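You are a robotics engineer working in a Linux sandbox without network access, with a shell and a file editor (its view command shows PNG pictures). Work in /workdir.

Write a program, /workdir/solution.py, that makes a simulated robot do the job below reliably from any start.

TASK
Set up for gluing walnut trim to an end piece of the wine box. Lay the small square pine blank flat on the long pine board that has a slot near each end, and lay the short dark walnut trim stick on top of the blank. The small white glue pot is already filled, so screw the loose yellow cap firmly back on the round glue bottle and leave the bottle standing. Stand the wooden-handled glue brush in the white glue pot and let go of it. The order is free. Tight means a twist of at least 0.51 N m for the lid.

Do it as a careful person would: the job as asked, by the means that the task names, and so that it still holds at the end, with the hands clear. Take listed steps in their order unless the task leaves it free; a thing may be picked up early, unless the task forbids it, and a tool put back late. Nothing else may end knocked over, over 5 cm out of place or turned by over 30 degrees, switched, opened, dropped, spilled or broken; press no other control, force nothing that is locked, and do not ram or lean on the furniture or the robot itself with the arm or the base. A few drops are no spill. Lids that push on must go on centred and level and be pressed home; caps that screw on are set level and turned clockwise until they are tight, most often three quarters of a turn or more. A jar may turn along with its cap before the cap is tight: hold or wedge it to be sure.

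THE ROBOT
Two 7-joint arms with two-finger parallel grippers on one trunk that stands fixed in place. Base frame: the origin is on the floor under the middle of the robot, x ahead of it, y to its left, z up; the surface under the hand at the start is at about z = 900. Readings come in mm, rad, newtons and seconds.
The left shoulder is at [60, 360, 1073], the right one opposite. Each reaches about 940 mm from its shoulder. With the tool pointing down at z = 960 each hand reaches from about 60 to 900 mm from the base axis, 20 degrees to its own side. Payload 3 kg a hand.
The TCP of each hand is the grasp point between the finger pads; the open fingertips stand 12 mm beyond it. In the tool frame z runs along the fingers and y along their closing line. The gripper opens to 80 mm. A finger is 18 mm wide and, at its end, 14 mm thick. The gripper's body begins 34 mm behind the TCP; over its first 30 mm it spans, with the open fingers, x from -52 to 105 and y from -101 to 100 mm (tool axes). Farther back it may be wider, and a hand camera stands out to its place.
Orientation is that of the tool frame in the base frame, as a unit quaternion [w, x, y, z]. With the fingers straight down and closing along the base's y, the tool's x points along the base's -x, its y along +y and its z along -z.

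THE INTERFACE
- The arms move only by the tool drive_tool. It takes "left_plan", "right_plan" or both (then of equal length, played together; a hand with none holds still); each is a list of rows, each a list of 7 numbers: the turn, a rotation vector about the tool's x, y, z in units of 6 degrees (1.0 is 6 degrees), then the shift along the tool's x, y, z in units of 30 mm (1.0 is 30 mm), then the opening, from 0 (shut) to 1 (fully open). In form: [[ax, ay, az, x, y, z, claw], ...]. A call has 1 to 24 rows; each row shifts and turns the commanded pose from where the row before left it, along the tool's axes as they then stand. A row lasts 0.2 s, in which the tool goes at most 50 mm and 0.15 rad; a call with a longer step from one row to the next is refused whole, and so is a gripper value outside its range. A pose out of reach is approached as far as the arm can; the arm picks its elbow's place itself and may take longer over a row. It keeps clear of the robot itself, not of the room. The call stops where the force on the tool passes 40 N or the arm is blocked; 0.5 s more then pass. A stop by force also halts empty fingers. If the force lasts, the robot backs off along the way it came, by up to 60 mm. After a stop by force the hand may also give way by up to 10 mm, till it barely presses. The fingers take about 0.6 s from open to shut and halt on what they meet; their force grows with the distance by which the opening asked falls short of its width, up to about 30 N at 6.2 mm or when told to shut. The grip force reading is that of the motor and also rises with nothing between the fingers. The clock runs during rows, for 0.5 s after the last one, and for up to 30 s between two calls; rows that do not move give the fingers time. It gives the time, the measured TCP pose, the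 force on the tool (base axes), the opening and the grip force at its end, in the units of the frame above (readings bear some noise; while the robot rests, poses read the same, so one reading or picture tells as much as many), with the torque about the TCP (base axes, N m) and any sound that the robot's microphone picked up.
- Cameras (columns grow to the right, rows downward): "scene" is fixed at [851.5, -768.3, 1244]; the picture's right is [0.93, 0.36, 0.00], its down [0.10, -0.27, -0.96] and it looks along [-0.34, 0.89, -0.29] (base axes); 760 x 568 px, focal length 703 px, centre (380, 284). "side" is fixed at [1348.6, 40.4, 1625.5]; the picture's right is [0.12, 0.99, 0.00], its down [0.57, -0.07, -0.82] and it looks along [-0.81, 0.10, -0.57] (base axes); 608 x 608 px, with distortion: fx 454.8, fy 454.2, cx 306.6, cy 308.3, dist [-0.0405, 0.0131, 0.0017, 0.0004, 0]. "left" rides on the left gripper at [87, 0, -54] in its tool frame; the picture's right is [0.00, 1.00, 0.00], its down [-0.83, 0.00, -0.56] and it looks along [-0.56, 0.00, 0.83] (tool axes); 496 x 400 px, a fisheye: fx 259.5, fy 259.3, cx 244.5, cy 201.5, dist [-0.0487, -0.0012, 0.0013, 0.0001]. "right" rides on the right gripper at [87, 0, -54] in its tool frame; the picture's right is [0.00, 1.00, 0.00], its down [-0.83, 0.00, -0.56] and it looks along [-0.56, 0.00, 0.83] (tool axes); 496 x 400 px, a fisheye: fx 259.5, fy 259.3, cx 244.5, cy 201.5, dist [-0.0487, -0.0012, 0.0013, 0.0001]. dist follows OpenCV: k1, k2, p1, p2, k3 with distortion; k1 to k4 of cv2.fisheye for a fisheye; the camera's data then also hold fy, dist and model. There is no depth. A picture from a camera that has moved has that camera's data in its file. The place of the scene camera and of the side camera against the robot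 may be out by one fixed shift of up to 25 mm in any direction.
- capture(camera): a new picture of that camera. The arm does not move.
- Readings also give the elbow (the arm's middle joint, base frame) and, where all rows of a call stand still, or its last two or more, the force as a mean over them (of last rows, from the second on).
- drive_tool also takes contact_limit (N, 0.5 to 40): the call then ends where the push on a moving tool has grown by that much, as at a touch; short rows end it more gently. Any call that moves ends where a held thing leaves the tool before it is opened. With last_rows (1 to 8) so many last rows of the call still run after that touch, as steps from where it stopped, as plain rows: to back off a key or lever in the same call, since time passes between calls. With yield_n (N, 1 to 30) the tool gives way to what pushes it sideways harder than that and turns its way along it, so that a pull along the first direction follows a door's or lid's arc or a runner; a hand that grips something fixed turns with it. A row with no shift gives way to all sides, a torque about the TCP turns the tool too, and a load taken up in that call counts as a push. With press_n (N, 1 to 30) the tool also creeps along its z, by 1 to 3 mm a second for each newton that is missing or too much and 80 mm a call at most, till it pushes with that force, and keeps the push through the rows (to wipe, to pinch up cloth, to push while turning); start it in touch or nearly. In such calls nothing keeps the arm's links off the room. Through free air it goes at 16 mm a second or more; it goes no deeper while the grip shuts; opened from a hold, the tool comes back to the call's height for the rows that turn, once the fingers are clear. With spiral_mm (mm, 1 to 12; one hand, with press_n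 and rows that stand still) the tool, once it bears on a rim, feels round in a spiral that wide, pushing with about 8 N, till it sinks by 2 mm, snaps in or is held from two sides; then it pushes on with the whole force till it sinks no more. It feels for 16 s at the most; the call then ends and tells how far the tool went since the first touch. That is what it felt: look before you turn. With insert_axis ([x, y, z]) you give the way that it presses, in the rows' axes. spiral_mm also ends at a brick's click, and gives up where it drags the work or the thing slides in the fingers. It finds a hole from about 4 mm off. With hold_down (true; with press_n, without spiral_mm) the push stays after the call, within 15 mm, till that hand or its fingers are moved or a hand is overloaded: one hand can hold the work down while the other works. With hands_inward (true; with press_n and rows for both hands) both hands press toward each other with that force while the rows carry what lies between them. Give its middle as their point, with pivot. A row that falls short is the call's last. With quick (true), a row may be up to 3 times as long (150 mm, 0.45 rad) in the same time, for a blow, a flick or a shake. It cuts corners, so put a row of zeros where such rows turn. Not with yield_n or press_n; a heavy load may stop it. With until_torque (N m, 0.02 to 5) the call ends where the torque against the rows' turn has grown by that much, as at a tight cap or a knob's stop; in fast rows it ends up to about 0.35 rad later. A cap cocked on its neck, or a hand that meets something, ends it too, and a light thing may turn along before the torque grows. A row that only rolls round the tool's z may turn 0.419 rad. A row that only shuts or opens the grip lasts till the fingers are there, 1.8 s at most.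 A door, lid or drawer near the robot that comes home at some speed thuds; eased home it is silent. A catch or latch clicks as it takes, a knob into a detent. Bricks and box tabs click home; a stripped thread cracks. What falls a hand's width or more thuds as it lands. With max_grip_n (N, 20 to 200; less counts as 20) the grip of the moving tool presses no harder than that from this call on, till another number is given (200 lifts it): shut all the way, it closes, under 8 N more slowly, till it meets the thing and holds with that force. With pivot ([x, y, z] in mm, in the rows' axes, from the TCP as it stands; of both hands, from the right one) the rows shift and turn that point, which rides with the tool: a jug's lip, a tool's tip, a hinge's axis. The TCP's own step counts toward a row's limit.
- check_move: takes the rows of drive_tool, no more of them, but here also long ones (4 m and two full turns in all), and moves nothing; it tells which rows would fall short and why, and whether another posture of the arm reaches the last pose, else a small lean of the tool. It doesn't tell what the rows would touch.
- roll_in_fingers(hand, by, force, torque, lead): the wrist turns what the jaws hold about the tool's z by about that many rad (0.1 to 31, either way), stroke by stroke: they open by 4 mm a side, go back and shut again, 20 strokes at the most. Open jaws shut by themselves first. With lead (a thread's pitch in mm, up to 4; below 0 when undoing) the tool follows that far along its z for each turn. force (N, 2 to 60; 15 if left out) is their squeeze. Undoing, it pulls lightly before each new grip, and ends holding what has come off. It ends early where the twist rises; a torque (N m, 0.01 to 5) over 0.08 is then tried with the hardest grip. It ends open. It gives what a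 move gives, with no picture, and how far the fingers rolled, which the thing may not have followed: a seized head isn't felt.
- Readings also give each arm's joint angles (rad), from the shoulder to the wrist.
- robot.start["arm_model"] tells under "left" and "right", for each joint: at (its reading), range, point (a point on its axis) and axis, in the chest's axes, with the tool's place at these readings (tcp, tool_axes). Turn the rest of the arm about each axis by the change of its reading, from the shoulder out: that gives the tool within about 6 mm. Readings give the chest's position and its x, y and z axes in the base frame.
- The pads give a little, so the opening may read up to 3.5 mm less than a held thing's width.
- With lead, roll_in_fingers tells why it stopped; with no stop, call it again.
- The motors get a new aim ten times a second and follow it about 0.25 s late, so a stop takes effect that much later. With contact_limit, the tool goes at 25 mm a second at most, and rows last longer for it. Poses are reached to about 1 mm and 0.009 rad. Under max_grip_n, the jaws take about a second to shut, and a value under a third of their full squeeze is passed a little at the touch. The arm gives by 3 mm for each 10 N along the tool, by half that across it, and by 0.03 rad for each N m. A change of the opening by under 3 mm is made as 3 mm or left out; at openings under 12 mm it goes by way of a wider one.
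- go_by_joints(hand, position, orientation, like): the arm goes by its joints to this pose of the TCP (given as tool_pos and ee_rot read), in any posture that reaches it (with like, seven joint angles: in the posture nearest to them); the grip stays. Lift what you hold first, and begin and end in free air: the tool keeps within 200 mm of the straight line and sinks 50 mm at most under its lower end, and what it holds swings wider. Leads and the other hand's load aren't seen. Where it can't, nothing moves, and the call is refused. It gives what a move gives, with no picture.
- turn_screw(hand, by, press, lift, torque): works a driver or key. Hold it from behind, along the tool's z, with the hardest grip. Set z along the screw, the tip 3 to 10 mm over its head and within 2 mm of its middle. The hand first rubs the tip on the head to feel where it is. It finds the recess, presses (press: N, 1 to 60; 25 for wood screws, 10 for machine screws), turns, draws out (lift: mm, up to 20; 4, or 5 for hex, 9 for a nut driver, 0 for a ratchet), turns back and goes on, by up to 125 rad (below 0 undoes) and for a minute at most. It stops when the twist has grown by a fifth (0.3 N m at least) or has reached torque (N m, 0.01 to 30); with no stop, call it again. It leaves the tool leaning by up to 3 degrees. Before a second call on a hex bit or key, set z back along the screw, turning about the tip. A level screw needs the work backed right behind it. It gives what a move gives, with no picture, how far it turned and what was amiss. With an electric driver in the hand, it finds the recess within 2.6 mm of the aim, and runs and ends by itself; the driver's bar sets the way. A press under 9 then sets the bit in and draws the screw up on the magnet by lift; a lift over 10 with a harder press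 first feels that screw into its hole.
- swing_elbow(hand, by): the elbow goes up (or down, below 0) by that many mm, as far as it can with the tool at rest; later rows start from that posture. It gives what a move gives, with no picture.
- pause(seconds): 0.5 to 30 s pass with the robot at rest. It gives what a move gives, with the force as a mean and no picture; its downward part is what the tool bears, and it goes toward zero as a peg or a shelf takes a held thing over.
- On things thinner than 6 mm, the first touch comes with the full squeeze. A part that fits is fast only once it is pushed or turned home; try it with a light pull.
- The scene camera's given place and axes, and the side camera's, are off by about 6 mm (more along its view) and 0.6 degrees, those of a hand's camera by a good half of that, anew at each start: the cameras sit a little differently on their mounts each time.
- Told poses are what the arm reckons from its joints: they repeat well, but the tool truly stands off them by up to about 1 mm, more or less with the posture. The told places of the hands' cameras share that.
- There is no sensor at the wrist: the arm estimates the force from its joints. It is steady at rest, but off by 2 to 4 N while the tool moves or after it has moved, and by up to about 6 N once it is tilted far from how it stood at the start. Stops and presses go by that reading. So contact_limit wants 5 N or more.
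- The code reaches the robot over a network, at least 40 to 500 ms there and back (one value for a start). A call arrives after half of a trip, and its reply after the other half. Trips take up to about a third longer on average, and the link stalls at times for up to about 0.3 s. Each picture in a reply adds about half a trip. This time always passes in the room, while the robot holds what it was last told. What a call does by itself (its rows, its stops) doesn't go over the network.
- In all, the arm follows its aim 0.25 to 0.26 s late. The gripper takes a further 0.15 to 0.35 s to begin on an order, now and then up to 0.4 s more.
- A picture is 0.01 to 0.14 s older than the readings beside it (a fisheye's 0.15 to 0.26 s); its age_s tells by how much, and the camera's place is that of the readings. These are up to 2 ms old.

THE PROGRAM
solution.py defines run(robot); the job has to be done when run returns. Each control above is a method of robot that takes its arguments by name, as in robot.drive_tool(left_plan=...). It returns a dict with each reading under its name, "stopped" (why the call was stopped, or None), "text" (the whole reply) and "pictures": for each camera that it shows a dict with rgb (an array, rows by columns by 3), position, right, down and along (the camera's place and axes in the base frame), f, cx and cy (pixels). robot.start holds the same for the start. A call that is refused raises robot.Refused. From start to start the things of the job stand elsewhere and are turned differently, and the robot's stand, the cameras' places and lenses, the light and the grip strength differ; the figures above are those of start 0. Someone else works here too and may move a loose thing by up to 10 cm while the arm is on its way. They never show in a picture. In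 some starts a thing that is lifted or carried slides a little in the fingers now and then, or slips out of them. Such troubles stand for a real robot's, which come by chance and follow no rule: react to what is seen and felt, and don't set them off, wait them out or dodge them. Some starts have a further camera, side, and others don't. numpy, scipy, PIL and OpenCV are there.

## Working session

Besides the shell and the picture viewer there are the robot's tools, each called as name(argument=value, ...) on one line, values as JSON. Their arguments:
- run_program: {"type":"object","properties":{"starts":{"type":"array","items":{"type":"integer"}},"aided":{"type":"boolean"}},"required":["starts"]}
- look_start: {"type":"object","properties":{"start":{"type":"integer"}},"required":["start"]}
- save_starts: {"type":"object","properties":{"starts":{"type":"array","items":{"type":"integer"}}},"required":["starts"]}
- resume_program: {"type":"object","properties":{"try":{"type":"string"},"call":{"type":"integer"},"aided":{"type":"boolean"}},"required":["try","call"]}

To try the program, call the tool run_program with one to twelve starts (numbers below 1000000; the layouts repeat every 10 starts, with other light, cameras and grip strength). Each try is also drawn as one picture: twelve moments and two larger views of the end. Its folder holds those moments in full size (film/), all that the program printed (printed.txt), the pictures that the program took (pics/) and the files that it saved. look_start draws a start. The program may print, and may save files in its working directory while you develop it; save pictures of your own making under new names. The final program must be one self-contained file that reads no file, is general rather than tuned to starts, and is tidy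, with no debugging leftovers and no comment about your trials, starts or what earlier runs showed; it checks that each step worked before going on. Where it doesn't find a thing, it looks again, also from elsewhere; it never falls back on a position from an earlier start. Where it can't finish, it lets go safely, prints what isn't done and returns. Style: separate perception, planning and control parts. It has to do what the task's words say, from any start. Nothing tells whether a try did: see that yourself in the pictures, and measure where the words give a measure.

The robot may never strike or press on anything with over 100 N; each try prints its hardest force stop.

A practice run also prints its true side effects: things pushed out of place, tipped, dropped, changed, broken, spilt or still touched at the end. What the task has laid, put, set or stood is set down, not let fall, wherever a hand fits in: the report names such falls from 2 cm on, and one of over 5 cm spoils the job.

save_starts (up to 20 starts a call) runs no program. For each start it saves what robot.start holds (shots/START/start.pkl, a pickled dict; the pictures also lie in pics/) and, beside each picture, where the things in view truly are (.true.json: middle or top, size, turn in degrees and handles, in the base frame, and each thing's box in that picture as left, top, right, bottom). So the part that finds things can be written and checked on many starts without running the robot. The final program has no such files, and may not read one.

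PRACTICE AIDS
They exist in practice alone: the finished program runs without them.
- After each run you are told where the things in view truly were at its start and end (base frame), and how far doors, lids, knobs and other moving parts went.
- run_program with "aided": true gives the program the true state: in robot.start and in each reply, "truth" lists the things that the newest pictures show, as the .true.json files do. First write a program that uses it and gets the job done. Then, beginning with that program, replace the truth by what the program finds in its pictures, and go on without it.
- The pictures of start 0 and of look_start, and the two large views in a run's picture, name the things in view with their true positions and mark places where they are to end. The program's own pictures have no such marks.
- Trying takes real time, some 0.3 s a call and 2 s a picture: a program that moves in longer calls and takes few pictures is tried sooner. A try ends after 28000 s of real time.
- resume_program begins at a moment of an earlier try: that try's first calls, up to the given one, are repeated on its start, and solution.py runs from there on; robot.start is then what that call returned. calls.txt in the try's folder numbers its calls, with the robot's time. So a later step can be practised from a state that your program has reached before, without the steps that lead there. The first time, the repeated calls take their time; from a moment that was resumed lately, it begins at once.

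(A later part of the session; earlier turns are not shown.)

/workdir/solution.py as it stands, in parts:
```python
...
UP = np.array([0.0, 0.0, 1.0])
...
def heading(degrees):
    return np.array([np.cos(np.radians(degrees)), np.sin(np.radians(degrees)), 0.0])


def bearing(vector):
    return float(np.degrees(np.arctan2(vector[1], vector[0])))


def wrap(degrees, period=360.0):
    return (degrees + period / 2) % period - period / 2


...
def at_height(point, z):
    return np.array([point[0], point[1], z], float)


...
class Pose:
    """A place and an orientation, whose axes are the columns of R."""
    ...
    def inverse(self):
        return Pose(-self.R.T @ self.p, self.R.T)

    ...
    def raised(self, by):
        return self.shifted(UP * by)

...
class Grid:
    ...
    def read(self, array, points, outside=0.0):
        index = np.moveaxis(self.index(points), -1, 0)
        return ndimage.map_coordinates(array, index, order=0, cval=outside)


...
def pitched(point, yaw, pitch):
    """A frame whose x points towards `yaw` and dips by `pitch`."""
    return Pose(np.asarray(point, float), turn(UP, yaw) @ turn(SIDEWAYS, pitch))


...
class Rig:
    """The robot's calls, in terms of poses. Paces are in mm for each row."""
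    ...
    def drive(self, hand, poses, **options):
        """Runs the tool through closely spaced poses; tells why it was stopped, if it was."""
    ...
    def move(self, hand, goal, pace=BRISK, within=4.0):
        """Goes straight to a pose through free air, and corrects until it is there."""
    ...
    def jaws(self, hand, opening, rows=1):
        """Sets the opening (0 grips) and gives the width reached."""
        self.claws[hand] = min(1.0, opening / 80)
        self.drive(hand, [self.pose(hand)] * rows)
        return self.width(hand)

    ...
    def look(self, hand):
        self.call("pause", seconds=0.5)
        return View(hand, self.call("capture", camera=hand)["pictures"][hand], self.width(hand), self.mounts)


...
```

run_program(starts=[20,23,25,27,28], aided=true)

```text
start 20: the program ran to its end; ended at 2640 s after 1467 calls; force stops 0; side effects: none; picture: runs/013_start20/film.png
truly, at the start (base frame, mm): square pine blank middle [559.0, -42.0, 909.0], turned -20.0 degrees; pine board face top [781.0, -35.0, 918.0], turned 57.0 degrees; short walnut trim middle [670.0, -288.0, 905.0], turned 34.0 degrees; round glue bottle middle [518.0, 108.0, 984.0], turned -6.0 degrees; glue brush middle [499.0, 424.0, 905.0], turned 88.0 degrees; glue pot top [748.0, 516.0, 904.0], turned 82.0 degrees; lid middle [650.0, 238.0, 910.0], turned -90.0 degrees; sanding block middle [810.0, 403.0, 915.0], turned 0.0 degrees; glue pot middle [748.0, 516.0, 920.0], turned 82.0 degrees; slotted pine board middle [781.0, -35.0, 909.0], turned 57.0 degrees; beech joining wafer middle [777.0, -276.0, 906.0], turned -87.0 degrees; sanding disc middle [953.0, 540.0, 1025.0], turned to 0.0 degrees (shut 0.0, open 360.0)
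truly, at the end (base frame, mm): square pine blank middle [792.0, -42.0, 927.0], turned -33.0 degrees; pine board face top [781.0, -35.0, 918.0], turned 57.0 degrees; short walnut trim middle [670.0, -288.0, 905.0], turned 34.0 degrees; round glue bottle middle [518.0, 108.0, 984.0], turned -6.0 degrees; glue brush middle [687.0, 557.0, 932.0], turned -34.0 degrees; glue pot top [748.0, 516.0, 904.0], turned 82.0 degrees; black stand middle [3120.0, -1841.0, 457.0], turned -90.0 degrees
truly, parts that move: sanding disc turns from 0 (shut) to 360 (open) degrees: 0 at the start, 0 to 0 on the way, 0 at the end; sliding box lid slides from 0 (shut) to 330 (open) mm: 0 at the start, 0 to 0 on the way, 0 at the end; sander switch turns from -22 (shut) to 22 (open) degrees: -22 at the start, -22 to -22 on the way, -22 at the end
While laying the blank on the board: the way on is blocked.
While laying the blank on the board: no way to the blank was found.
While laying the blank on the board: no way to the blank was found.
While laying the blank on the board: no way to the blank was found.
While laying the blank on the board: no way to the blank was found.
While standing the brush in the pot: the brush is not to be seen.
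While standing the brush in the pot: the brush is not to be seen.
While standing the brush in the pot: the brush is not to be seen.
While standing the brush in the pot: the brush is not to be seen.
While standing the brush in the pot: the brush is not to be seen.
While standing the brush in the pot: the brush is not to be seen.
Stopped: the brush is not to be seen.
Not done: laying the blank on the board.
Not done: laying the trim on the blank.
Not done: standing the brush in the pot.

start 23: the program ran to its end; ended at 1422 s after 759 calls; force stops 0; side effects: none; picture: runs/013_start23/film.png
truly, at the start (base frame, mm): square pine blank middle [600.0, -40.0, 909.0], turned 2.0 degrees; pine board face top [791.0, 84.0, 918.0], turned -85.0 degrees; short walnut trim middle [604.0, -165.0, 905.0], turned 72.0 degrees; round glue bottle middle [566.0, 95.0, 984.0], turned -54.0 degrees; glue brush middle [707.0, 435.0, 905.0], turned -10.0 degrees; glue pot top [836.0, 331.0, 904.0], turned 149.0 degrees; beech joining wafer middle [827.0, -214.0, 906.0], turned -87.0 degrees; beech joining wafer middle [855.0, -214.0, 906.0], turned -92.0 degrees; beech joining wafer middle [827.0, -276.0, 906.0], turned -94.0 degrees; shallow steel tray middle [855.0, -245.0, 907.0], turned -90.0 degrees; beech joining wafer middle [883.0, -214.0, 906.0], turned -86.0 degrees; beech joining wafer middle [855.0, -276.0, 906.0], turned -85.0 degrees; beech joining wafer middle [883.0, -276.0, 906.0], turned -93.0 degrees; slotted pine board middle [791.0, 84.0, 909.0], turned -85.0 degrees
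truly, at the end (base frame, mm): square pine blank middle [790.0, 72.0, 927.0], turned -84.0 degrees; pine board face top [791.0, 84.0, 918.0], turned -85.0 degrees; short walnut trim middle [788.0, 74.0, 941.0], turned 96.0 degrees; round glue bottle middle [566.0, 97.0, 984.0], turned -56.0 degrees; glue brush middle [837.0, 331.0, 984.0], turned -163.0 degrees; glue pot top [836.0, 331.0, 904.0], turned 149.0 degrees; black stand middle [3170.0, -1791.0, 457.0], turned -90.0 degrees; lid middle [566.0, 97.0, 1062.0], turned 14.0 degrees; slotted pine board middle [791.0, 84.0, 909.0], turned -85.0 degrees; sliding box lid middle [1045.0, 37.0, 1000.0], slid to 0.0 (shut 0.0, open 330.0); pine wine box middle [1045.0, 50.0, 956.0], turned -90.0 degrees; glue pot middle [836.0, 331.0, 920.0], turned 149.0 degrees; beech joining wafer middle [827.0, -214.0, 906.0], turned -87.0 degrees; beech joining wafer middle [855.0, -214.0, 906.0], turned -92.0 degrees; beech joining wafer middle [883.0, -214.0, 906.0], turned -86.0 degrees; tape measure middle [1030.0, 320.0, 933.0], turned -20.0 degrees
truly, parts that move: sliding box lid slides from 0 (shut) to 330 (open) mm: 0 at the start, 0 to 0 on the way, 0 at the end; sanding disc turns from 0 (shut) to 360 (open) degrees: 0 at the start, 0 to 0 on the way, 0 at the end; sander switch turns from -22 (shut) to 22 (open) degrees: -22 at the start, -22 to -22 on the way, -22 at the end
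While laying the trim on the blank: the trim is not where it was.
While laying the trim on the blank: the trim is not where it was.
While laying the trim on the blank: the trim is not where it was.
While laying the trim on the blank: the trim is not where it was.
While standing the brush in the pot: the brush has been moved.

start 25: the program ran to its end; ended at 1005 s after 567 calls; force stops 0; side effects: none; picture: runs/013_start25/film.png
truly, at the start (base frame, mm): square pine blank middle [568.0, -99.0, 909.0], turned 174.0 degrees; pine board face top [740.0, -134.0, 918.0], turned 110.0 degrees; short walnut trim middle [526.0, -318.0, 905.0], turned -70.0 degrees; round glue bottle middle [533.0, 49.0, 984.0], turned 11.0 degrees; glue brush middle [593.0, 302.0, 905.0], turned 6.0 degrees; glue pot top [760.0, 164.0, 904.0], turned 13.0 degrees; lid middle [650.0, 123.0, 910.0], turned -90.0 degrees; glue pot middle [760.0, 164.0, 920.0], turned 13.0 degrees; slotted pine board middle [740.0, -134.0, 909.0], turned 110.0 degrees; sanding block middle [810.0, 288.0, 915.0], turned 0.0 degrees
truly, at the end (base frame, mm): square pine blank middle [740.0, -133.0, 927.0], turned -160.0 degrees; pine board face top [740.0, -134.0, 918.0], turned 110.0 degrees; short walnut trim middle [739.0, -132.0, 941.0], turned -70.0 degrees; round glue bottle middle [533.0, 48.0, 984.0], turned 11.0 degrees; glue brush middle [759.0, 162.0, 984.0], turned 172.0 degrees; glue pot top [760.0, 164.0, 904.0], turned 13.0 degrees; slotted pine board middle [740.0, -134.0, 909.0], turned 110.0 degrees; sliding box lid middle [995.0, -13.0, 1000.0], slid to 0.0 (shut 0.0, open 330.0); beech joining wafer middle [777.0, -391.0, 906.0], turned -87.0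 degrees; beech joining wafer middle [805.0, -391.0, 906.0], turned -92.0 degrees; beech joining wafer middle [833.0, -391.0, 906.0], turned -86.0 degrees; lid middle [533.0, 48.0, 1062.0], turned 18.0 degrees; pine wine box middle [995.0, 0.0, 956.0], turned -90.0 degrees; shallow steel tray middle [805.0, -422.0, 907.0], turned -90.0 degrees; beech joining wafer middle [777.0, -453.0, 906.0], turned -94.0 degrees; beech joining wafer middle [805.0, -453.0, 906.0], turned -85.0 degrees
truly, parts that move: sanding disc turns from 0 (shut) to 360 (open) degrees: 0 at the start, 0 to 0 on the way, 0 at the end; sander switch turns from -22 (shut) to 22 (open) degrees: -22 at the start, -22 to -22 on the way, -22 at the end; sliding box lid slides from 0 (shut) to 330 (open) mm: 0 at the start, 0 to 0 on the way, 0 at the end

start 27: the program ran to its end; ended at 2364 s after 1389 calls; force stops 0; side effects: none; picture: runs/013_start27/film.png
truly, at the start (base frame, mm): square pine blank middle [544.0, -4.0, 909.0], turned -15.0 degrees; pine board face top [781.0, -9.0, 918.0], turned 113.0 degrees; short walnut trim middle [522.0, -118.0, 905.0], turned -167.0 degrees; round glue bottle middle [556.0, 124.0, 984.0], turned -17.0 degrees; glue brush middle [689.0, 435.0, 905.0], turned 122.0 degrees; glue pot top [733.0, 272.0, 904.0], turned -94.0 degrees; black stand middle [3120.0, -1791.0, 457.0], turned -90.0 degrees; slotted pine board middle [781.0, -9.0, 909.0], turned 113.0 degrees; lid middle [650.0, 246.0, 910.0], turned -90.0 degrees; beech joining wafer middle [777.0, -268.0, 906.0], turned -87.0 degrees
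truly, at the end (base frame, mm): square pine blank middle [790.0, -4.0, 927.0], turned 23.0 degrees; pine board face top [781.0, -9.0, 918.0], turned 113.0 degrees; short walnut trim middle [790.0, -6.0, 941.0], turned -67.0 degrees; round glue bottle middle [556.0, 123.0, 984.0], turned -17.0 degrees; glue brush middle [769.0, 212.0, 933.0], turned 117.0 degrees; glue pot top [733.0, 272.0, 904.0], turned -94.0 degrees; black stand middle [3120.0, -1791.0, 457.0], turned -90.0 degrees
truly, parts that move: sliding box lid slides from 0 (shut) to 330 (open) mm: 0 at the start, 0 to 0 on the way, 0 at the end; sanding disc turns from 0 (shut) to 360 (open) degrees: 0 at the start, 0 to 0 on the way, 0 at the end; sander switch turns from -22 (shut) to 22 (open) degrees: -22 at the start, -22 to -22 on the way, -22 at the end
While laying the blank on the board: no way to the blank was found.
While laying the trim on the blank: the left hand fell short by 9 mm and 0 degrees.
While laying the trim on the blank: the left hand fell short by 15 mm and 0 degrees.
While standing the brush in the pot: the left hand fell short by 3 mm and 0 degrees.
While standing the brush in the pot: the brush is not to be seen.
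While standing the brush in the pot: the brush is not to be seen.
While standing the brush in the pot: the brush is not to be seen.
While standing the brush in the pot: the brush is not to be seen.
While standing the brush in the pot: the brush is not to be seen.
Stopped: the brush is not to be seen.
Not done: standing the brush in the pot.

start 28: the simulator could not run this start; take another
```

```bash
cd /workdir && cat runs/013_start25/log.txt | cut -c1-170 | head -150
```

```text
 329.1 survey 31 views, real 277 call 176 [469.1   0.  900. ] [array([4.4, 1.6, 0.8]), array([-1. ,  0. , -0.7])]
 329.1    board [ 737.9 -134.3  900. ] 110 s1.00 err [-2.1 -0.3] -0
 329.1    bottle [531.6  48.3 900. ] 0 s1.00 err [-1.4 -0.7] 0
 329.1    pot [757.9 163.2 900. ] 0 s0.72 err [-2.1 -0.8] 0
 329.1    cap [648.2 122.7 900. ] 0 s1.00 err [-1.8 -0.3] 0
 329.1    brush [592.  302.3 900. ] 6 s0.98 err [-1.   0.3] -0
 329.1    trim [ 524.5 -318.2  900. ] 111 s1.00 err [-1.5 -0.2] 1
 329.1    blank [566.3 -99.4 900. ] 174 s1.00 err [-1.7 -0.4] -0
 329.1 == cap_bottle [] call 176 pic 31 real 277
 362.6   begin right c0.3 holding 0 78
 363.8   watch pic 31 
 365.6   at hover p=[ 469.2   48.3 1089.9] w=79.9 F=[2.1, 2.4, 0.7]
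 366.7   watch pic 32 bottle [532.1  48.2 900. ] 0 s1.00 err [-0.9 -0.8] 0
 369.5   at front p=[483.7  48.8 978.2] w=79.9 F=[1.4, 2.9, 0.9]
 372.2   at grip p=[529.5  47.7 978.1] w=79.9 F=[1.3, 3.2, 1.2]
 374.1   grip bottle 56.2 30.0
 374.1 == seat_cap ['left'] call 186 pic 33 real 301
 382.2   begin left c0.8 capping (240, 0, 60, 0) 240
 383.5   watch pic 33 
 385.8   at hover p=[625.2  82.6 991.3] w=79.9 F=[-0.2, -0.6, 1.6]
 386.9   watch pic 34 cap [649.2 122.1 900. ] 0 s1.00 err [-0.8 -0.9] 0
 390.4   at above p=[649.1 122.1 945.9] w=60.1 F=[-0.3, 0.5, 2.9]
 393.1   at grip p=[649.2 122.4 916.7] w=60.1 F=[-0.2, 0.3, 0.8]
 394.9   grip cap 38.5 30.4
 397.5    truth cap [650.0, 124.0, 1117.0] -90.0 0
 400.0    truth cap [508.0, 7.0, 1117.0] -90.0 0
 400.0   at near p=[ 506.8    6.4 1123.3] w=38.5 F=[0.2, -0.6, 1.6]
 401.2   watch pic 35 bottle [532.4  47.2 900. ] 0 s1.00 err [-0.6 -0.8] 0
 403.0    truth cap [533.0, 47.0, 1090.0] -90.0 0
 403.8   at over p=[ 532.9   47.4 1095.7] w=38.5 F=[0.6, 0.0, 2.3]
 404.9    truth cap [533.0, 48.0, 1080.0] -90.0 1
 405.8    truth cap [533.0, 48.0, 1079.0] -90.0 0
 409.7    truth cap [533.0, 48.0, 1064.0] -90.0 0
 409.7   press {} p=[ 532.6   46.9 1071.1] w=38.5 F=[-1.2, 1.3, 9.5]
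 409.7 == screw [] call 210 pic 36 real 339
 422.4    truth cap [534.0, 47.0, 1064.0] 176.0 0
 424.5    truth cap [533.0, 48.0, 1063.0] 176.0 0
 436.2    truth cap [533.0, 46.0, 1063.0] 81.0 1
 437.9    truth cap [533.0, 47.0, 1063.0] 81.0 0
 448.0    stopped: stopped in row 17 (left hand): the torque grew by the amount asked; the commanded pose is now the measured one
 457.3   twist 0.06 yaw -2 p=[ 532.8   47.  1070. ] w=38.5 F=[0.3, 1.4, 1.7]
 467.4   twist 0.50 yaw -3 p=[ 532.8   47.  1070. ] w=38.5 F=[0.8, 1.0, 1.3]
 477.6   twist 0.75 yaw -5 p=[ 532.9   46.9 1070. ] w=38.5 F=[0.1, 1.0, 0.7]
 478.8 == let_go [] call 252 pic 36 real 407
 498.9 == inspect ['bottle'] call 265 pic 36 real 422
 524.7    bottle [532.1  46.9 900. ] 0 s1.00 err [-0.9 -1.1] 0
 524.7 == lay_blank [] call 280 pic 39 real 437
 524.7 == drag [] call 280 pic 39 real 479
 556.9   begin right c0.1 dragging  450 0
 558.1   watch pic 39 
 560.1   at hover p=[ 573.3  -99.8 1029.4] w=79.9 F=[1.4, 1.2, 1.9]
 561.2   watch pic 40 blank [566.6 -99.4 900. ] 174 s1.00 err [-1.4 -0.4] -0
 564.8   at above p=[ 572.7 -100.1  955. ] w=43.9 F=[1.5, 0.9, 2.0]
 568.3   press {} p=[ 574.5 -100.5  929.9] w=44.3 F=[0.0, -1.3, 6.7]
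 571.3    truth blank [488.0, -97.0, 909.0] 180.0 0
 575.5   at away p=[ 494.4 -100.2 1030.2] w=79.9 F=[1.8, 0.5, -0.3]
 576.7   watch pic 41 blank [486.5 -97.8 900. ] 180 s1.00 err [-1.5 -0.8] -0
 588.7   begin left c1.3 laying 2 1 3 14 0
 589.9   watch pic 42 
 592.9   at hover p=[ 377.7  -98.2 1019.1] w=79.6 F=[-1.6, 0.2, 0.2]
 594.0   watch pic 43 
 598.3   at front p=[402.6 -98.  909.9] w=47.5 F=[-1.4, 1.9, -0.3]
 602.2   at grip p=[447.2 -97.9 909.3] w=47.5 F=[-0.5, 0.1, -0.3]
 604.0   grip blank 17.6 30.2
 604.8    truth blank [488.0, -97.0, 917.0] 180.0 0
 606.4    truth blank [495.0, -98.0, 937.0] 179.0 22
 607.9    truth blank [507.0, -98.0, 970.0] 179.0 45
 607.9   at tipped p=[478.1 -98.4 998.1] w=17.6 F=[-0.7, -0.5, -0.9]
 609.7    truth blank [631.0, -111.0, 970.0] -170.0 45
 611.7    truth blank [755.0, -128.0, 970.0] -160.0 45
 611.7   at over p=[ 728.1 -138.5  998.4] w=17.6 F=[1.6, -0.4, -0.9]
 612.9   watch pic 44 
 614.0    truth blank [753.0, -128.0, 965.0] -161.0 42
 615.6    truth blank [752.0, -129.0, 955.0] -160.0 42
 615.6   at set p=[ 724.1 -139.7  981.4] w=17.6 F=[-0.1, -0.8, 1.4]
 617.2    truth blank [752.0, -129.0, 954.0] -160.0 40
 618.4    truth blank [748.0, -131.0, 950.0] -160.0 33
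 619.7    truth blank [743.0, -133.0, 943.0] -160.0 21
 621.5    truth blank [751.0, -129.0, 927.0] -160.0 0
 621.5   at steep p=[ 732.1 -136.   970.6] w=79.6 F=[-0.7, -0.8, 0.5]
 625.5   at out p=[ 708.7 -145.8  958.6] w=79.6 F=[1.4, -1.3, 1.0]
 626.9   at away p=[ 685.8 -152.2 1003.1] w=79.6 F=[-0.2, -1.0, 0.2]
 630.9 == inspect ['board', 'blank'] call 331 pic 45 real 536
 652.7    board [ 738.7 -134.3  900. ] 110 s0.83 err [-1.3 -0.3] -0
 652.7    blank [ 750.3 -129.4  918. ] 20 s1.00 err [-0.7 -0.4] 0
 652.7 == lay_blank [] call 345 pic 48 real 549
 652.7 == drag [] call 345 pic 48 real 549
 655.3   begin right c0.6 dragging  140 0
 656.5   watch pic 48 
 658.4   at hover p=[ 757.8 -128.9 1048.1] w=79.9 F=[-0.2, 0.2, 0.5]
 659.6   watch pic 49 blank [ 750.3 -129.9  918. ] 20 s0.84 err [-0.7 -0.9] 0
 663.0   at above p=[ 757.5 -129.5  973.2] w=43.9 F=[0.1, 0.4, 1.4]
 666.6   press {} p=[ 757.4 -129.8  948. ] w=44.3 F=[0.5, -0.6, 7.0]
 668.0    truth blank [741.0, -133.0, 927.0] -160.0 0
 672.3   at away p=[ 746.6 -134.4 1048.1] w=79.9 F=[0.4, 0.3, 0.1]
 673.5   watch pic 50 blank [ 739.4 -133.6  918. ] 20 s0.80 err [-0.6 -0.6] -0
 677.4 == inspect ['board', 'blank'] call 364 pic 51 real 563
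 704.0    board [ 738.  -134.7  900. ] 110 s0.85 err [-2.  -0.7] -0
 704.0    blank [ 739.6 -132.8  918. ] 20 s1.00 err [-0.4  0.2] -0
 704.0 == lay_trim [] call 380 pic 54 real 576
 704.0 == transfer ['trim'] call 380 pic 54 real 578
 712.8   begin right c0.8 moving  (0, 0, 34.0, 0)  50 0
 714.0   watch pic 54 
 717.0   at hover p=[ 524.2 -316.5  989.4] w=79.9 F=[1.5, -0.2, 0.4]
 718.1   watch pic 55 trim [ 524.5 -318.3  900. ] 111 s0.73 err [-1.5 -0.3] 1
 721.3   at above p=[ 523.6 -318.4  943.4] w=33.5 F=[2.5, 0.8, 1.9]
 723.2   at grip p=[ 525.2 -317.9  914.2] w=33.5 F=[1.4, 0.3, 0.9]
 724.5   grip trim 11.2 30.4
 726.1    truth trim [525.0, -319.0, 991.0] -70.0 1
 728.2    truth trim [632.0, -225.0, 991.0] -70.0 1
 730.2    truth trim [741.0, -134.0, 991.0] -70.0 0
 730.2   at over p=[ 740.3 -133.5 1000. ] w=11.2 F=[1.0, 1.1, -0.5]
 731.4   watch pic 56 
 732.9    truth trim [740.0, -133.0, 952.0] -71.0 0
 734.4    truth trim [739.0, -133.0, 941.0] -70.0 0
 734.4   at set p=[ 739.2 -132.4  950.3] w=11.2 F=[2.4, -0.3, 2.0]
 738.4   at away p=[ 739.6 -133.1  999.5] w=34.2 F=[1.7, 0.3, -0.6]
 742.8 == inspect ['blank', 'trim'] call 404 pic 57 real 602
 763.5    blank [ 739.6 -133.   918. ] 20 s0.88 err [-0.4  0. ] -0
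 763.5    trim [ 738.5 -132.6  936. ] 110 s1.00 err [-0.5 -0.6] -0
 763.5 == stand_brush [] call 417 pic 60 real 614
 775.9   begin left c1.2 standing (0, -10, 36.0, -62) 100 24 0
 777.1   watch pic 60 
 780.1   at hover p=[515.9 295.  989.7] w=79.6 F=[0.5, -0.1, 2.0]
 781.2   watch pic 61 brush [593.8 302.5 900. ] 6 s0.98 err [0.8 0.5] -0
 784.8   at above p=[527.2 295.3 944.7] w=36.4 F=[0.4, -0.9, 1.8]
 786.7   at grip p=[532.8 296.3 915.8] w=36.4 F=[-0.5, 1.0, 2.0]
 787.9   grip brush 13.0 29.7
 789.0    truth brush [592.0, 302.0, 929.0] 5.0 0
 791.1    truth brush [645.0, 228.0, 957.0] 52.0 15
 793.1    truth brush [720.0, 215.0, 1001.0] 100.0 45
 794.9    truth brush [731.0, 237.0, 1031.0] 98.0 80
 796.1    truth brush [746.0, 232.0, 1040.0] -39.0 90
 796.1   at near p=[ 743.9  242.2 1100. ] w=13.0 F=[-2.5, 2.5, -1.1]
 797.2   watch pic 62 
 799.3    truth brush [758.0, 163.0, 1040.0] -34.0 90
 799.3   at over p=[ 755.7  173.6 1099.5] w=13.0 F=[-2.4, 2.1, -1.6]
 802.0    truth brush [758.0, 163.0, 990.0] 53.0 90
 803.2   borne -1.32 1050.8
 804.1    truth brush [758.0, 162.0, 989.0] -58.0 90
 805.4   borne -2.08 1049.5
 807.5   borne -2.06 1048.6
 809.6   borne -1.8 1047.4
 811.7   borne -1.3 1046.5
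 812.6    truth brush [758.0, 163.0, 985.0] 64.0 90
 813.9   borne -1.66 1045.3
 816.0   borne -1.56 1045.1
 818.1   borne -0.11 1043.9
 820.4   borne 3.32 1043.8
 822.0    truth brush [758.0, 163.0, 984.0] -80.0 91
```

View /workdir/runs/013_start25/film.png

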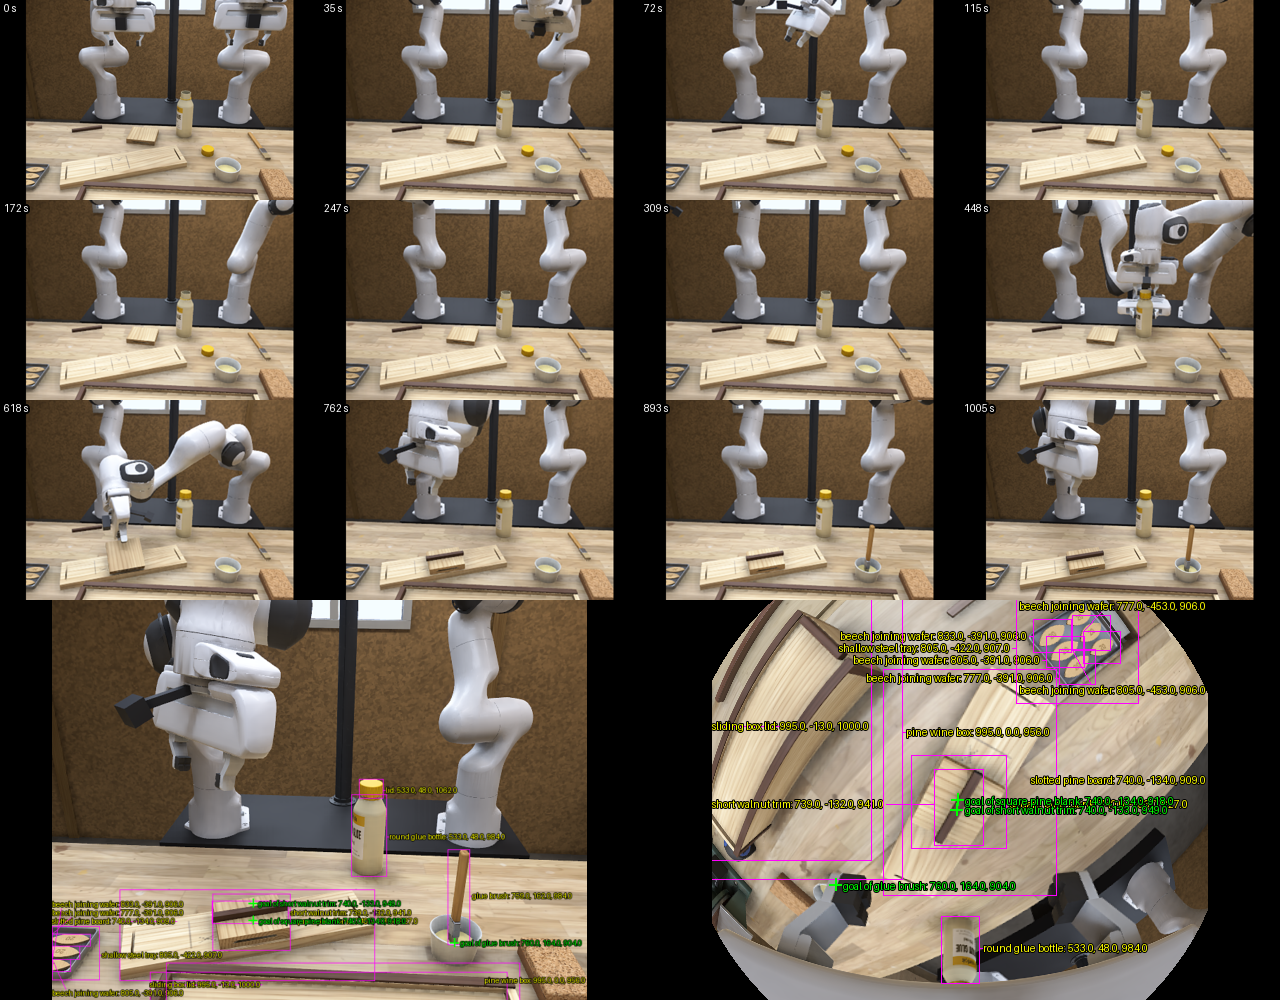

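```bash
cd /workdir && for s in 20 23 25 27; do tail -1 runs/013_start$s/log.txt; ls -l --time-style=full-iso runs/013_start$s/log.txt | cut -c30-; done; sed -n '/== lay_blank/,$p' runs/013_start20/log.txt | grep -v 'watch pic [0-9]* $' | cut -c1-200 | head -130
```

```text
2640.0 end real 1763 twist 0.8025
1 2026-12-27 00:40:49.736481267 +0000 runs/013_start20/log.txt
1421.2 end real 993 twist 0.7825
3 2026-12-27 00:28:04.392448986 +0000 runs/013_start23/log.txt
1004.3 end real 768 twist 0.68625
 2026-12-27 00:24:42.656440477 +0000 runs/013_start25/log.txt
2363.9 end real 1711 twist 0.705
1 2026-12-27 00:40:03.920479334 +0000 runs/013_start27/log.txt
 503.1 == lay_blank [] call 255 pic 39 real 421
 503.1 == drag [] call 255 pic 39 real 455
 535.6   begin right c0.1 dragging  435 0
 539.3   at hover p=[ 566.2  -42.4 1030.2] w=79.9 F=[-0.7, -1.4, -1.5]
 540.6   watch pic 40 blank [559.4 -41.6 900. ] 160 s0.99 err [0.4 0.4] 0
 544.4   at above p=[567.1 -42.1 955.5] w=43.9 F=[-1.1, 0.0, -0.2]
 548.2   press {} p=[566.2 -42.7 930.4] w=44.2 F=[-1.8, 0.2, 6.8]
 550.9    truth blank [491.0, -52.0, 909.0] -15.0 0
 555.4   at away p=[ 496.   -54.1 1030.4] w=79.9 F=[-0.8, -0.5, -1.7]
 556.7   watch pic 41 blank [491.  -51.7 900. ] 165 s1.00 err [0.  0.3] -0
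 566.6   begin right c1.2 laying 2 -1 3 14 0
 570.8   at hover p=[ 385.3  -23.2 1018.6] w=79.9 F=[1.2, -0.6, -2.9]
 572.1   onward fails hover right c1.2 laying 2 -1 3 14 0 [-0.1  0.2  1.4  2.6 -1.7  1.8  1. ] [-0.5 -0.3  1.8  2.6 -1.5  1.3  1. ]
 572.1 !! TROUBLE in lay_blank the way on is blocked
 572.1 == let_go [] call 281 pic 44 real 494
 578.8 == check [] call 285 pic 44 real 498
 578.8 == inspect ['board'] call 285 pic 44 real 498
 607.8    board [781.6 -34.6 900. ] 57 s1.00 err [0.6 0.4] -0
 607.8 == inspect ['blank'] call 302 pic 47 real 514
 637.1    blank [491.  -51.9 900. ] 165 s1.00 err [-0.   0.1] -0
 637.1 == lay_blank [] call 319 pic 50 real 530
 645.1   begin right c1.4 laying 2 -1 3 14 0
 648.9   at hover p=[ 385.6  -22.8 1018.6] w=79.9 F=[0.0, -1.2, -1.1]
 654.8   at front p=[409.7 -29.4 908.7] w=47.9 F=[-1.3, -1.1, -2.7]
 657.9   at grip p=[453.9 -42.  908.8] w=47.9 F=[-1.9, -2.2, -1.7]
 659.9   grip blank 17.7 32.7
 660.8    truth blank [490.0, -52.0, 917.0] -15.0 0
 662.4    truth blank [498.0, -53.0, 937.0] -15.0 22
 664.2    truth blank [510.0, -57.0, 970.0] -15.0 45
 664.2   at tipped p=[483.2 -50.  997.5] w=17.7 F=[-1.2, -0.5, -3.2]
 666.3    truth blank [652.0, -50.0, 971.0] -24.0 45
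 668.5    truth blank [795.0, -45.0, 970.0] -33.0 45
 668.5   at over p=[772.1 -30.1 997.8] w=17.7 F=[-0.2, -0.5, -1.9]
 671.2    truth blank [793.0, -42.0, 966.0] -33.0 42
 672.8    truth blank [793.0, -42.0, 956.0] -33.0 42
 672.8   at set p=[769.6 -26.7 981.5] w=17.7 F=[-1.0, -1.5, -1.6]
 674.4    truth blank [793.0, -42.0, 954.0] -33.0 40
 675.8    truth blank [790.0, -40.0, 950.0] -33.0 33
 677.4    truth blank [786.0, -37.0, 943.0] -33.0 22
 679.5    truth blank [792.0, -42.0, 927.0] -33.0 0
 679.5   at steep p=[776.4 -30.7 970.2] w=79.9 F=[0.4, -0.1, -1.8]
 683.4   at out p=[755.1 -18.  958.8] w=79.9 F=[0.5, -1.8, -0.4]
 685.0   at away p=[ 735.4   -3.9 1002.2] w=79.9 F=[1.0, 0.3, -3.7]
 690.1 == inspect ['board', 'blank'] call 349 pic 53 real 566
 717.9    board [781.6 -34.4 900. ] 57 s0.83 err [0.6 0.6] -0
 717.9    blank [793.1 -41.6 918. ] 147 s0.99 err [1.1 0.4] 0
 717.9 == lay_blank [] call 365 pic 56 real 582
 717.9 == drag [] call 365 pic 56 real 582
 717.9   begin NONE
 717.9 !! TROUBLE in drag no way to the blank was found
 717.9 == let_go [] call 365 pic 56 real 582
 725.9 == check [] call 369 pic 56 real 585
 725.9 == inspect ['board'] call 369 pic 56 real 585
 752.8    board [781.5 -34.6 900. ] 57 s0.83 err [0.5 0.4] -0
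 752.8 == inspect ['blank'] call 385 pic 59 real 600
 784.3    blank [792.9 -41.6 918. ] 147 s1.00 err [0.9 0.4] 0
 784.3 == lay_blank [] call 402 pic 62 real 615
 784.3 == drag [] call 402 pic 62 real 615
 784.3   begin NONE
 784.3 !! TROUBLE in drag no way to the blank was found
 784.3 == let_go [] call 402 pic 62 real 615
 786.7 == check [] call 404 pic 62 real 616
 786.7 == inspect ['board'] call 404 pic 62 real 616
 815.0    board [781.4 -34.6 900. ] 57 s0.83 err [0.4 0.4] -0
 815.0 == inspect ['blank'] call 420 pic 65 real 631
 846.5    blank [793.1 -41.6 918. ] 147 s0.99 err [1.1 0.4] 0
 846.5 == lay_blank [] call 437 pic 68 real 647
 846.5 == drag [] call 437 pic 68 real 647
 846.5   begin NONE
 846.5 !! TROUBLE in drag no way to the blank was found
 846.5 == let_go [] call 437 pic 68 real 647
 849.7 == check [] call 439 pic 68 real 648
 849.7 == inspect ['board'] call 439 pic 68 real 648
 879.2    board [781.6 -34.6 900. ] 57 s0.83 err [0.6 0.4] -0
 879.2 == inspect ['blank'] call 455 pic 71 real 663
 909.1    blank [793.  -41.5 918. ] 147 s1.00 err [1.  0.5] 0
 909.1 == lay_blank [] call 472 pic 74 real 679
 909.1 == drag [] call 472 pic 74 real 679
 909.1   begin NONE
 909.1 !! TROUBLE in drag no way to the blank was found
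 909.1 == let_go [] call 472 pic 74 real 679
 912.3 == stand_brush [] call 474 pic 74 real 680
 927.0   begin left c1.0 standing (180, 30, 36.0, -62) 140 24 0
 931.5   at hover p=[496.7 325.6 982.3] w=79.6 F=[1.4, -0.3, -1.7]
 932.8   watch pic 75 brush [499.9 425.  900. ] 88 s1.00 err [0.9 1. ] -0
 936.7   at above p=[496.6 347.5 943. ] w=36.0 F=[3.0, -0.1, -0.5]
 938.9   at grip p=[498.4 363.2 916.9] w=36.0 F=[0.7, -0.2, 0.6]
 940.3   grip brush 13.3 33.5
 941.5    truth brush [499.0, 424.0, 930.0] 88.0 0
 943.5    truth brush [582.0, 446.0, 957.0] 115.0 15
 945.5    truth brush [643.0, 496.0, 1000.0] 141.0 45
 947.4    truth brush [658.0, 537.0, 1031.0] 143.0 80
 948.7    truth brush [695.0, 560.0, 1037.0] -91.0 90
 948.7   at near p=[ 685.6  568.2 1099.2] w=13.3 F=[-0.6, -1.3, -3.1]
 952.3    truth brush [748.0, 514.0, 1038.0] -99.0 90
 953.3    truth brush [749.0, 516.0, 1038.0] -100.0 90
 953.3   at over p=[ 739.9  523.6 1100. ] w=13.3 F=[-0.1, -0.8, -3.3]
 956.1    truth brush [749.0, 515.0, 989.0] -99.0 90
 957.4   borne -1.36 1051.2
 958.4    truth brush [748.0, 515.0, 988.0] -90.0 90
 959.8   borne -2.68 1050.3
 960.8    truth brush [749.0, 515.0, 986.0] -112.0 90
 962.2   borne -2.25 1048.3
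 964.7   borne -2.66 1047.0
 967.1   borne -2.67 1046.9
 969.4   borne -1.44 1046.0
 971.8   borne 2.43 1045.9
 974.1    truth brush [734.0, 527.0, 983.0] -40.0 104
 978.1    truth brush [687.0, 557.0, 932.0] -34.0 160
 978.1   at away p=[ 700.4  556.3 1073.9] w=44.2 F=[0.6, -1.3, -3.7]
 982.2 == check_brush [] call 517 pic 77 real 738
 999.0 == inspect ['brush', 'pot'] call 528 pic 80 real 750
1021.1 == sweep [] call 540 pic 83 real 766
1150.6 !! TROUBLE in inspect the brush is not to be seen
1150.6 == let_go [] call 617 pic 101 real 852
1163.3 == check [] call 619 pic 101 real 857
1163.3 == inspect ['pot'] call 619 pic 101 real 857
1190.8    pot [749.1 515.8 900. ] 0 s0.82 err [ 1.1 -0.2] 0
1190.8 == inspect ['brush'] call 635 pic 104 real 872
1217.6 == sweep [] call 650 pic 107 real 889
1347.0 !! TROUBLE in inspect the brush is not to be seen
1347.0 == let_go [] call 730 pic 125 real 974
1362.2 == check [] call 732 pic 125 real 980
1362.2 == inspect ['pot'] call 732 pic 125 real 980
1385.0    pot [748.7 515.9 900. ] 0 s0.84 err [ 0.7 -0.1] 0
1385.0 == inspect ['brush'] call 745 pic 128 real 994
1405.0 == sweep [] call 756 pic 131 real 1008
1614.0 !! TROUBLE in inspect the brush is not to be seen
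1614.0 == let_go [] call 882 pic 158 real 1140
1627.8 == check [] call 884 pic 158 real 1145
```

```bash
cd /workdir && sed -n '/== stand_brush/,$p' runs/013_start27/log.txt | grep -v 'watch pic [0-9]* $' | cut -c1-200 | head -62; echo; sed -n '/== stand_brush/,$p' runs/013_start23/log.txt | grep -v 'watch pic [0-9]* $' | cut -c1-200 | head -48; ls dev; grep -l -i brush dev/e*.py
```

```text
 871.6 == stand_brush [] call 483 pic 66 real 692
 882.4   begin left c2.7 standing (180, 30, 25.0, -62) 120 24 0
 886.1   at hover p=[740.1 350.6 982.1] w=80.1 F=[1.0, -0.4, 0.7]
 887.3   watch pic 67 brush [688.1 435.1 900. ] 122 s1.00 err [-0.9  0.1] 0
 891.0    truth brush [700.0, 514.0, 905.0] 123.0 0
 891.0   at above p=[729.3 369.3 942.9] w=25.2 F=[0.6, -0.3, 1.0]
 896.4 !! TROUBLE in go the left hand fell short by 3 mm and 0 degrees
 896.4 == let_go [] call 496 pic 68 real 712
 903.4 == check [] call 500 pic 68 real 716
 903.4 == inspect ['pot'] call 500 pic 68 real 716
 923.8    pot [733.  271.1 900. ] 0 s0.94 err [-0.  -0.9] 0
 923.8 == inspect ['brush'] call 514 pic 71 real 727
 943.3    brush [699.  514.2 900. ] 122 s1.00 err [-1.   0.2] -1
 943.3 == stand_brush [] call 525 pic 74 real 742
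 955.1   begin left c3.6 standing (0, -10, 36.0, -35) 120 24 0
 958.7   at hover p=[724.7 474.7 989.1] w=80.1 F=[0.8, -0.1, 0.1]
 959.9   watch pic 75 brush [698.  515.5 900. ] 122 s0.93 err [-2.   1.5] -1
 963.9   at above p=[719.6 481.6 945. ] w=36.1 F=[0.5, -1.4, 0.6]
 966.0   at grip p=[716.7 485.5 915.5] w=36.1 F=[1.8, -0.7, 0.1]
 967.5   grip brush 13.0 28.9
 968.6    truth brush [699.0, 514.0, 930.0] 122.0 0
 970.2    truth brush [707.0, 453.0, 958.0] 121.0 15
 971.7    truth brush [706.0, 408.0, 1001.0] 119.0 46
 973.4    truth brush [695.0, 381.0, 1030.0] 117.0 80
 974.8    truth brush [698.0, 332.0, 1041.0] 11.0 90
 974.8   at near p=[ 692.8  341.3 1073.4] w=13.0 F=[1.4, 1.5, 2.8]
 978.3    truth brush [733.0, 269.0, 1040.0] -14.0 90
 979.3    truth brush [733.0, 271.0, 1040.0] -13.0 90
 979.3   at over p=[ 728.   280.2 1073.3] w=13.0 F=[1.8, 1.0, 4.3]
 982.0    truth brush [733.0, 271.0, 991.0] 137.0 90
 983.3   borne 4.73 1024.3
 984.3    truth brush [734.0, 270.0, 989.0] -21.0 90
 985.6   borne 4.74 1022.3
 987.8   borne 4.74 1022.3
 988.7    truth brush [733.0, 271.0, 987.0] -19.0 90
 990.0   borne 3.49 1020.1
 992.4   borne 2.96 1019.2
 994.6   borne 2.31 1018.5
 995.5    truth brush [733.0, 271.0, 985.0] -23.0 90
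 996.9   borne 3.31 1017.5
 999.2   borne 6.41 1017.1
1001.4   borne 8.61 1016.8
1003.5    truth brush [760.0, 230.0, 942.0] 121.0 15
1004.8    truth brush [769.0, 212.0, 933.0] 117.0 20
1007.1   at away p=[ 697.6  330.2 1027.9] w=44.2 F=[1.4, 1.2, 3.3]
1011.5 == check_brush [] call 568 pic 77 real 802
1035.2 == inspect ['brush', 'pot'] call 583 pic 80 real 819
1058.1 == sweep [] call 596 pic 83 real 835
1233.9 !! TROUBLE in inspect the brush is not to be seen
1233.9 == let_go [] call 715 pic 111 real 957
1248.7 == check [] call 717 pic 111 real 963
1248.7 == inspect ['pot'] call 717 pic 111 real 963
1275.3    pot [732.5 271.3 900. ] 0 s0.77 err [-0.5 -0.7] 0
1275.3 == inspect ['brush'] call 731 pic 114 real 979
1301.6 == sweep [] call 747 pic 117 real 998
1483.7 !! TROUBLE in inspect the brush is not to be seen
1483.7 == let_go [] call 866 pic 144 real 1126
1496.8 == check [] call 868 pic 144 real 1132
1496.8 == inspect ['pot'] call 868 pic 144 real 1132
1525.8    pot [732.7 271.2 900. ] 0 s0.77 err [-0.3 -0.8] 0
1525.8 == inspect ['brush'] call 884 pic 147 real 1149
1546.0 == sweep [] call 896 pic 150 real 1164

1071.7 == stand_brush [] call 563 pic 90 real 790
1081.7   begin left c1.4 standing (0, -22, 36.0, -62) 200 24 0
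1085.6    truth brush [706.0, 437.0, 906.0] -10.0 0
1085.6   at hover p=[618.4 449.7 986. ] w=80.1 F=[-2.6, 1.2, -1.0]
1086.8    truth brush [684.0, 487.0, 905.0] -7.0 0
1086.8 !! TROUBLE in watch the brush has been moved
1086.8 == let_go [] call 571 pic 92 real 804
1093.6 == check [] call 575 pic 92 real 806
1093.6 == inspect ['pot'] call 575 pic 92 real 806
1112.5    pot [835.7 329.2 900. ] 0 s0.92 err [-0.3 -1.8] 0
1112.5 == inspect ['brush'] call 587 pic 95 real 817
1138.4    brush [684. 486. 900.] 353 s1.00 err [-0. -1.] 0
1138.4 == stand_brush [] call 602 pic 98 real 831
1148.6   begin left c1.4 standing (0, -22, 36.0, -62) 200 24 0
1153.2   at hover p=[594.  496.8 986.1] w=80.1 F=[-1.9, 0.9, -1.7]
1154.6   watch pic 99 brush [686.4 486.7 900. ] 353 s0.87 err [ 2.4 -0.3] 0
1158.9   at above p=[613.8 495.  943.7] w=35.7 F=[-2.1, 1.8, -2.4]
1160.9   at grip p=[624.6 493.9 916.7] w=35.7 F=[-2.2, 1.7, -1.2]
1162.3   grip brush 12.9 30.1
1163.7    truth brush [684.0, 487.0, 930.0] -7.0 0
1166.5    truth brush [758.0, 515.0, 956.0] -83.0 15
1169.6    truth brush [823.0, 411.0, 1001.0] -160.0 45
1171.5    truth brush [781.0, 354.0, 1031.0] -163.0 80
1172.9    truth brush [771.0, 307.0, 1041.0] 77.0 90
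1172.9   at near p=[ 760.1  301.6 1100.9] w=12.9 F=[-2.8, 4.0, -2.4]
1174.3    truth brush [771.0, 307.0, 1040.0] 19.0 91
1176.5    truth brush [836.0, 330.0, 1040.0] 48.0 90
1176.5   at over p=[ 825.1  325.5 1099.5] w=12.9 F=[-3.9, 3.1, -3.2]
1179.3    truth brush [836.0, 329.0, 992.0] 50.0 90
1180.3    truth brush [837.0, 331.0, 991.0] 46.0 90
1182.7   borne -3.47 1050.7
1185.1   borne -3.18 1049.7
1187.6   borne -2.44 1048.9
1190.0   borne -1.84 1047.7
1192.5   borne -1.69 1046.6
1194.9   borne -1.59 1045.7
1197.3   borne -1.69 1044.7
1198.3    truth brush [837.0, 331.0, 984.0] 42.0 90
1199.7   borne -0.24 1043.5
1205.2   at away p=[ 772.3  306.1 1068.4] w=44.1 F=[-1.9, 3.3, -2.3]
1209.8 == check_brush [] call 646 pic 101 real 886
1227.4 == check [] call 657 pic 104 real 895
1227.4 == inspect ['board'] call 657 pic 104 real 895
1269.2    board [789.9  83.1 900. ] 95 s0.89 err [-1.1 -0.9] 0
1269.2 == inspect ['bottle'] call 678 pic 107 real 916
1302.4    bottle [564.   97.1 900. ] 0 s1.00 err [-2.   0.1] 0
1302.4 == inspect ['pot'] call 695 pic 110 real 933
1326.5    pot [835.6 329.3 900. ] 0 s0.86 err [-0.4 -1.7] 0
build.py
cam.py
data.py
dbg.py
e1.py
e2.py
e3.py
e4.py
e5.py
ed.py
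k1.py
kin0.py
lib.py
old
p0_base.py
p1_view.py
p2_bench.py
p3_things.py
p4_body.py
p5_plan.py
p6_ways.py
p7_rig.py
p8_worker.py
p9_job.py
s1.py
s2.py
why.py
xl.py
dev/e1.py
dev/e2.py
```

```bash
cd /workdir && grep -n -E "95[0-6]\.[0-9]" runs/013_start20/calls.txt | cut -c1-160 | head; head -3 runs/013_start20/calls.txt | cut -c1-200; grep -n -E " 97[6-9]\.[0-9]" runs/013_start27/calls.txt | cut -c1-160 | head -5; cat dev/xl.py | head -30
```

```text
495:495 950.2 s capture
496:496 952.3 s drive_tool
497:497 953.3 s drive_tool
498:498 956.1 s drive_tool
1069:1069 1950.3 s go_by_joints
1070:1070 1952.1 s go_by_joints
1071:1071 1953.9 s go_by_joints
1072:1072 1955.2 s pause
1073:1073 1955.5 s capture
1 1.3 s drive_tool
2 2.6 s drive_tool
3 5.0 s go_by_joints
541:541 976.0 s pause
542:542 976.3 s capture
543:543 978.3 s drive_tool
544:544 979.3 s drive_tool
import numpy as np, cv2, time, pickle
from scipy.spatial.transform import Rotation as Rot
np.set_printoptions(precision=1, suppress=True, linewidth=160)
def unit(v):
    v=np.asarray(v,float); return v/np.linalg.norm(v)
def q2R(q): return Rot.from_quat([q[1],q[2],q[3],q[0]]).as_matrix()
def R2q(R):
    x,y,z,w=Rot.from_matrix(R).as_quat(); return [w,x,y,z]
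def frame(z,x):
    z=unit(z); x=np.asarray(x,float); x=unit(x-z*(x@z)); return np.column_stack([x,np.cross(z,x),z])
def hd(deg): return np.array([np.cos(np.radians(deg)),np.sin(np.radians(deg)),0.])
UP=np.array([0,0,1.])
def rot(axis,deg): return Rot.from_rotvec(unit(axis)*np.radians(deg)).as_matrix()
def down(yaw,pitch=0):
    """fingers down, camera on the side opposite to yaw; pitch>0 leans fingers toward the camera side"""
    R=frame(-UP,-hd(yaw)); return R@rot([0,1,0],pitch)
class X:
    def __init__(s,robot):
        s.r=robot; s.last=robot.start; s.claw={h:min(1,robot.start[h+'_width']/80) for h in('left','right')}
        s.truth={}; s.note(robot.start)
    def note(s,rep):
        s.last={**s.last,**rep}
        for t in rep.get('truth',[]) or []:
            if isinstance(t,dict) and 'centre' in t: s.truth[t['name']]=t
        return rep
    def pose(s,h): return np.array(s.last[h+'_tool_pos'],float),q2R(s.last[h+'_ee_rot'])
    def rows(s,h,way,claw=None,step=40,turn=0.14,n=None,start=None):
        p,R=start or s.pose(h); out=[]
        if claw is not None: s.claw[h]=claw
        for P,Q in way:
```

```bash
cd /workdir/dev && cat > e6.py <<'EOF'
def run(robot):
    np.set_printoptions(precision=1,suppress=True,linewidth=170)
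    rig=Rig(robot); h='left'; T={}
    oc=rig.call
    def call(c,**a):
        r=oc(c,**a)
        for x in r.get('truth') or []:
            if 'centre' in x: T[x['name']]=x
        return r
    rig.call=call
    rig.claws[h]=0
    rig.drive(h,[rig.pose(h)]); rig.look(h)
    print(T['glue brush'],T['glue pot'])
    pot=at_height(T['glue pot']['centre'],904)
    pose=rig.pose(h); y=pose.R[:,1]; facing=bearing(np.cross(y,UP))
    if heading(facing)@pose.R[:,2]>0: facing+=180
    def tip():
        b=T['glue brush']; c=np.array(b['centre']); tilt=b['tilt']
        F=pitched(c,facing,tilt if abs(wrap(b['yaw']-facing))<90 or tilt==90 else tilt)
        return F@Pose(np.array([80.,0,0]),np.eye(3))
    in_tip=tip().inverse()@pose
    for side,r,lean in VARIANTS:
        goal=pitched(pot+heading(facing)*side*r,facing,90+side*lean)@in_tip
        mid=pitched(pot+UP*8,facing,90)@in_tip
        rig.move(h,mid,8,1); rig.move(h,goal.raised(6),3,0.7); rig.move(h,goal.raised(1.2),2,0.6)
        b=T['glue brush']; s=f"side {side} r {r} lean {lean}: held {np.array(b['centre'])-pot} {b['tilt']}"
        rig.jaws(h,20); rig.jaws(h,40); rig.call('pause',seconds=3); rig.drive(h,[rig.pose(h)])
        b=T['glue brush']; print(s,'-> free',np.array(b['centre'])-pot,b['tilt'],b['yaw'],'pot',T['glue pot']['centre'])
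        if abs(b['tilt']-90)>25: break
        rig.move(h,tip()@in_tip,3,0.7); rig.jaws(h,0); in_tip=tip().inverse()@rig.pose(h)
EOF
echo 'VARIANTS=[(-1,23,5),(-1,21,5),(1,23,5),(1,21,5),(-1,19,5),(-1,17,5),(-1,15,5),(-1,12,5)]' > v.py; python3 - <<'EOF'
import glob
src='\n\n'.join(open(f).read() for f in sorted(glob.glob('p[0-7]*.py'))+['e6.py','v.py'])
open('../solution.py','w').write(src)
EOF
```

```text
(no output)
```

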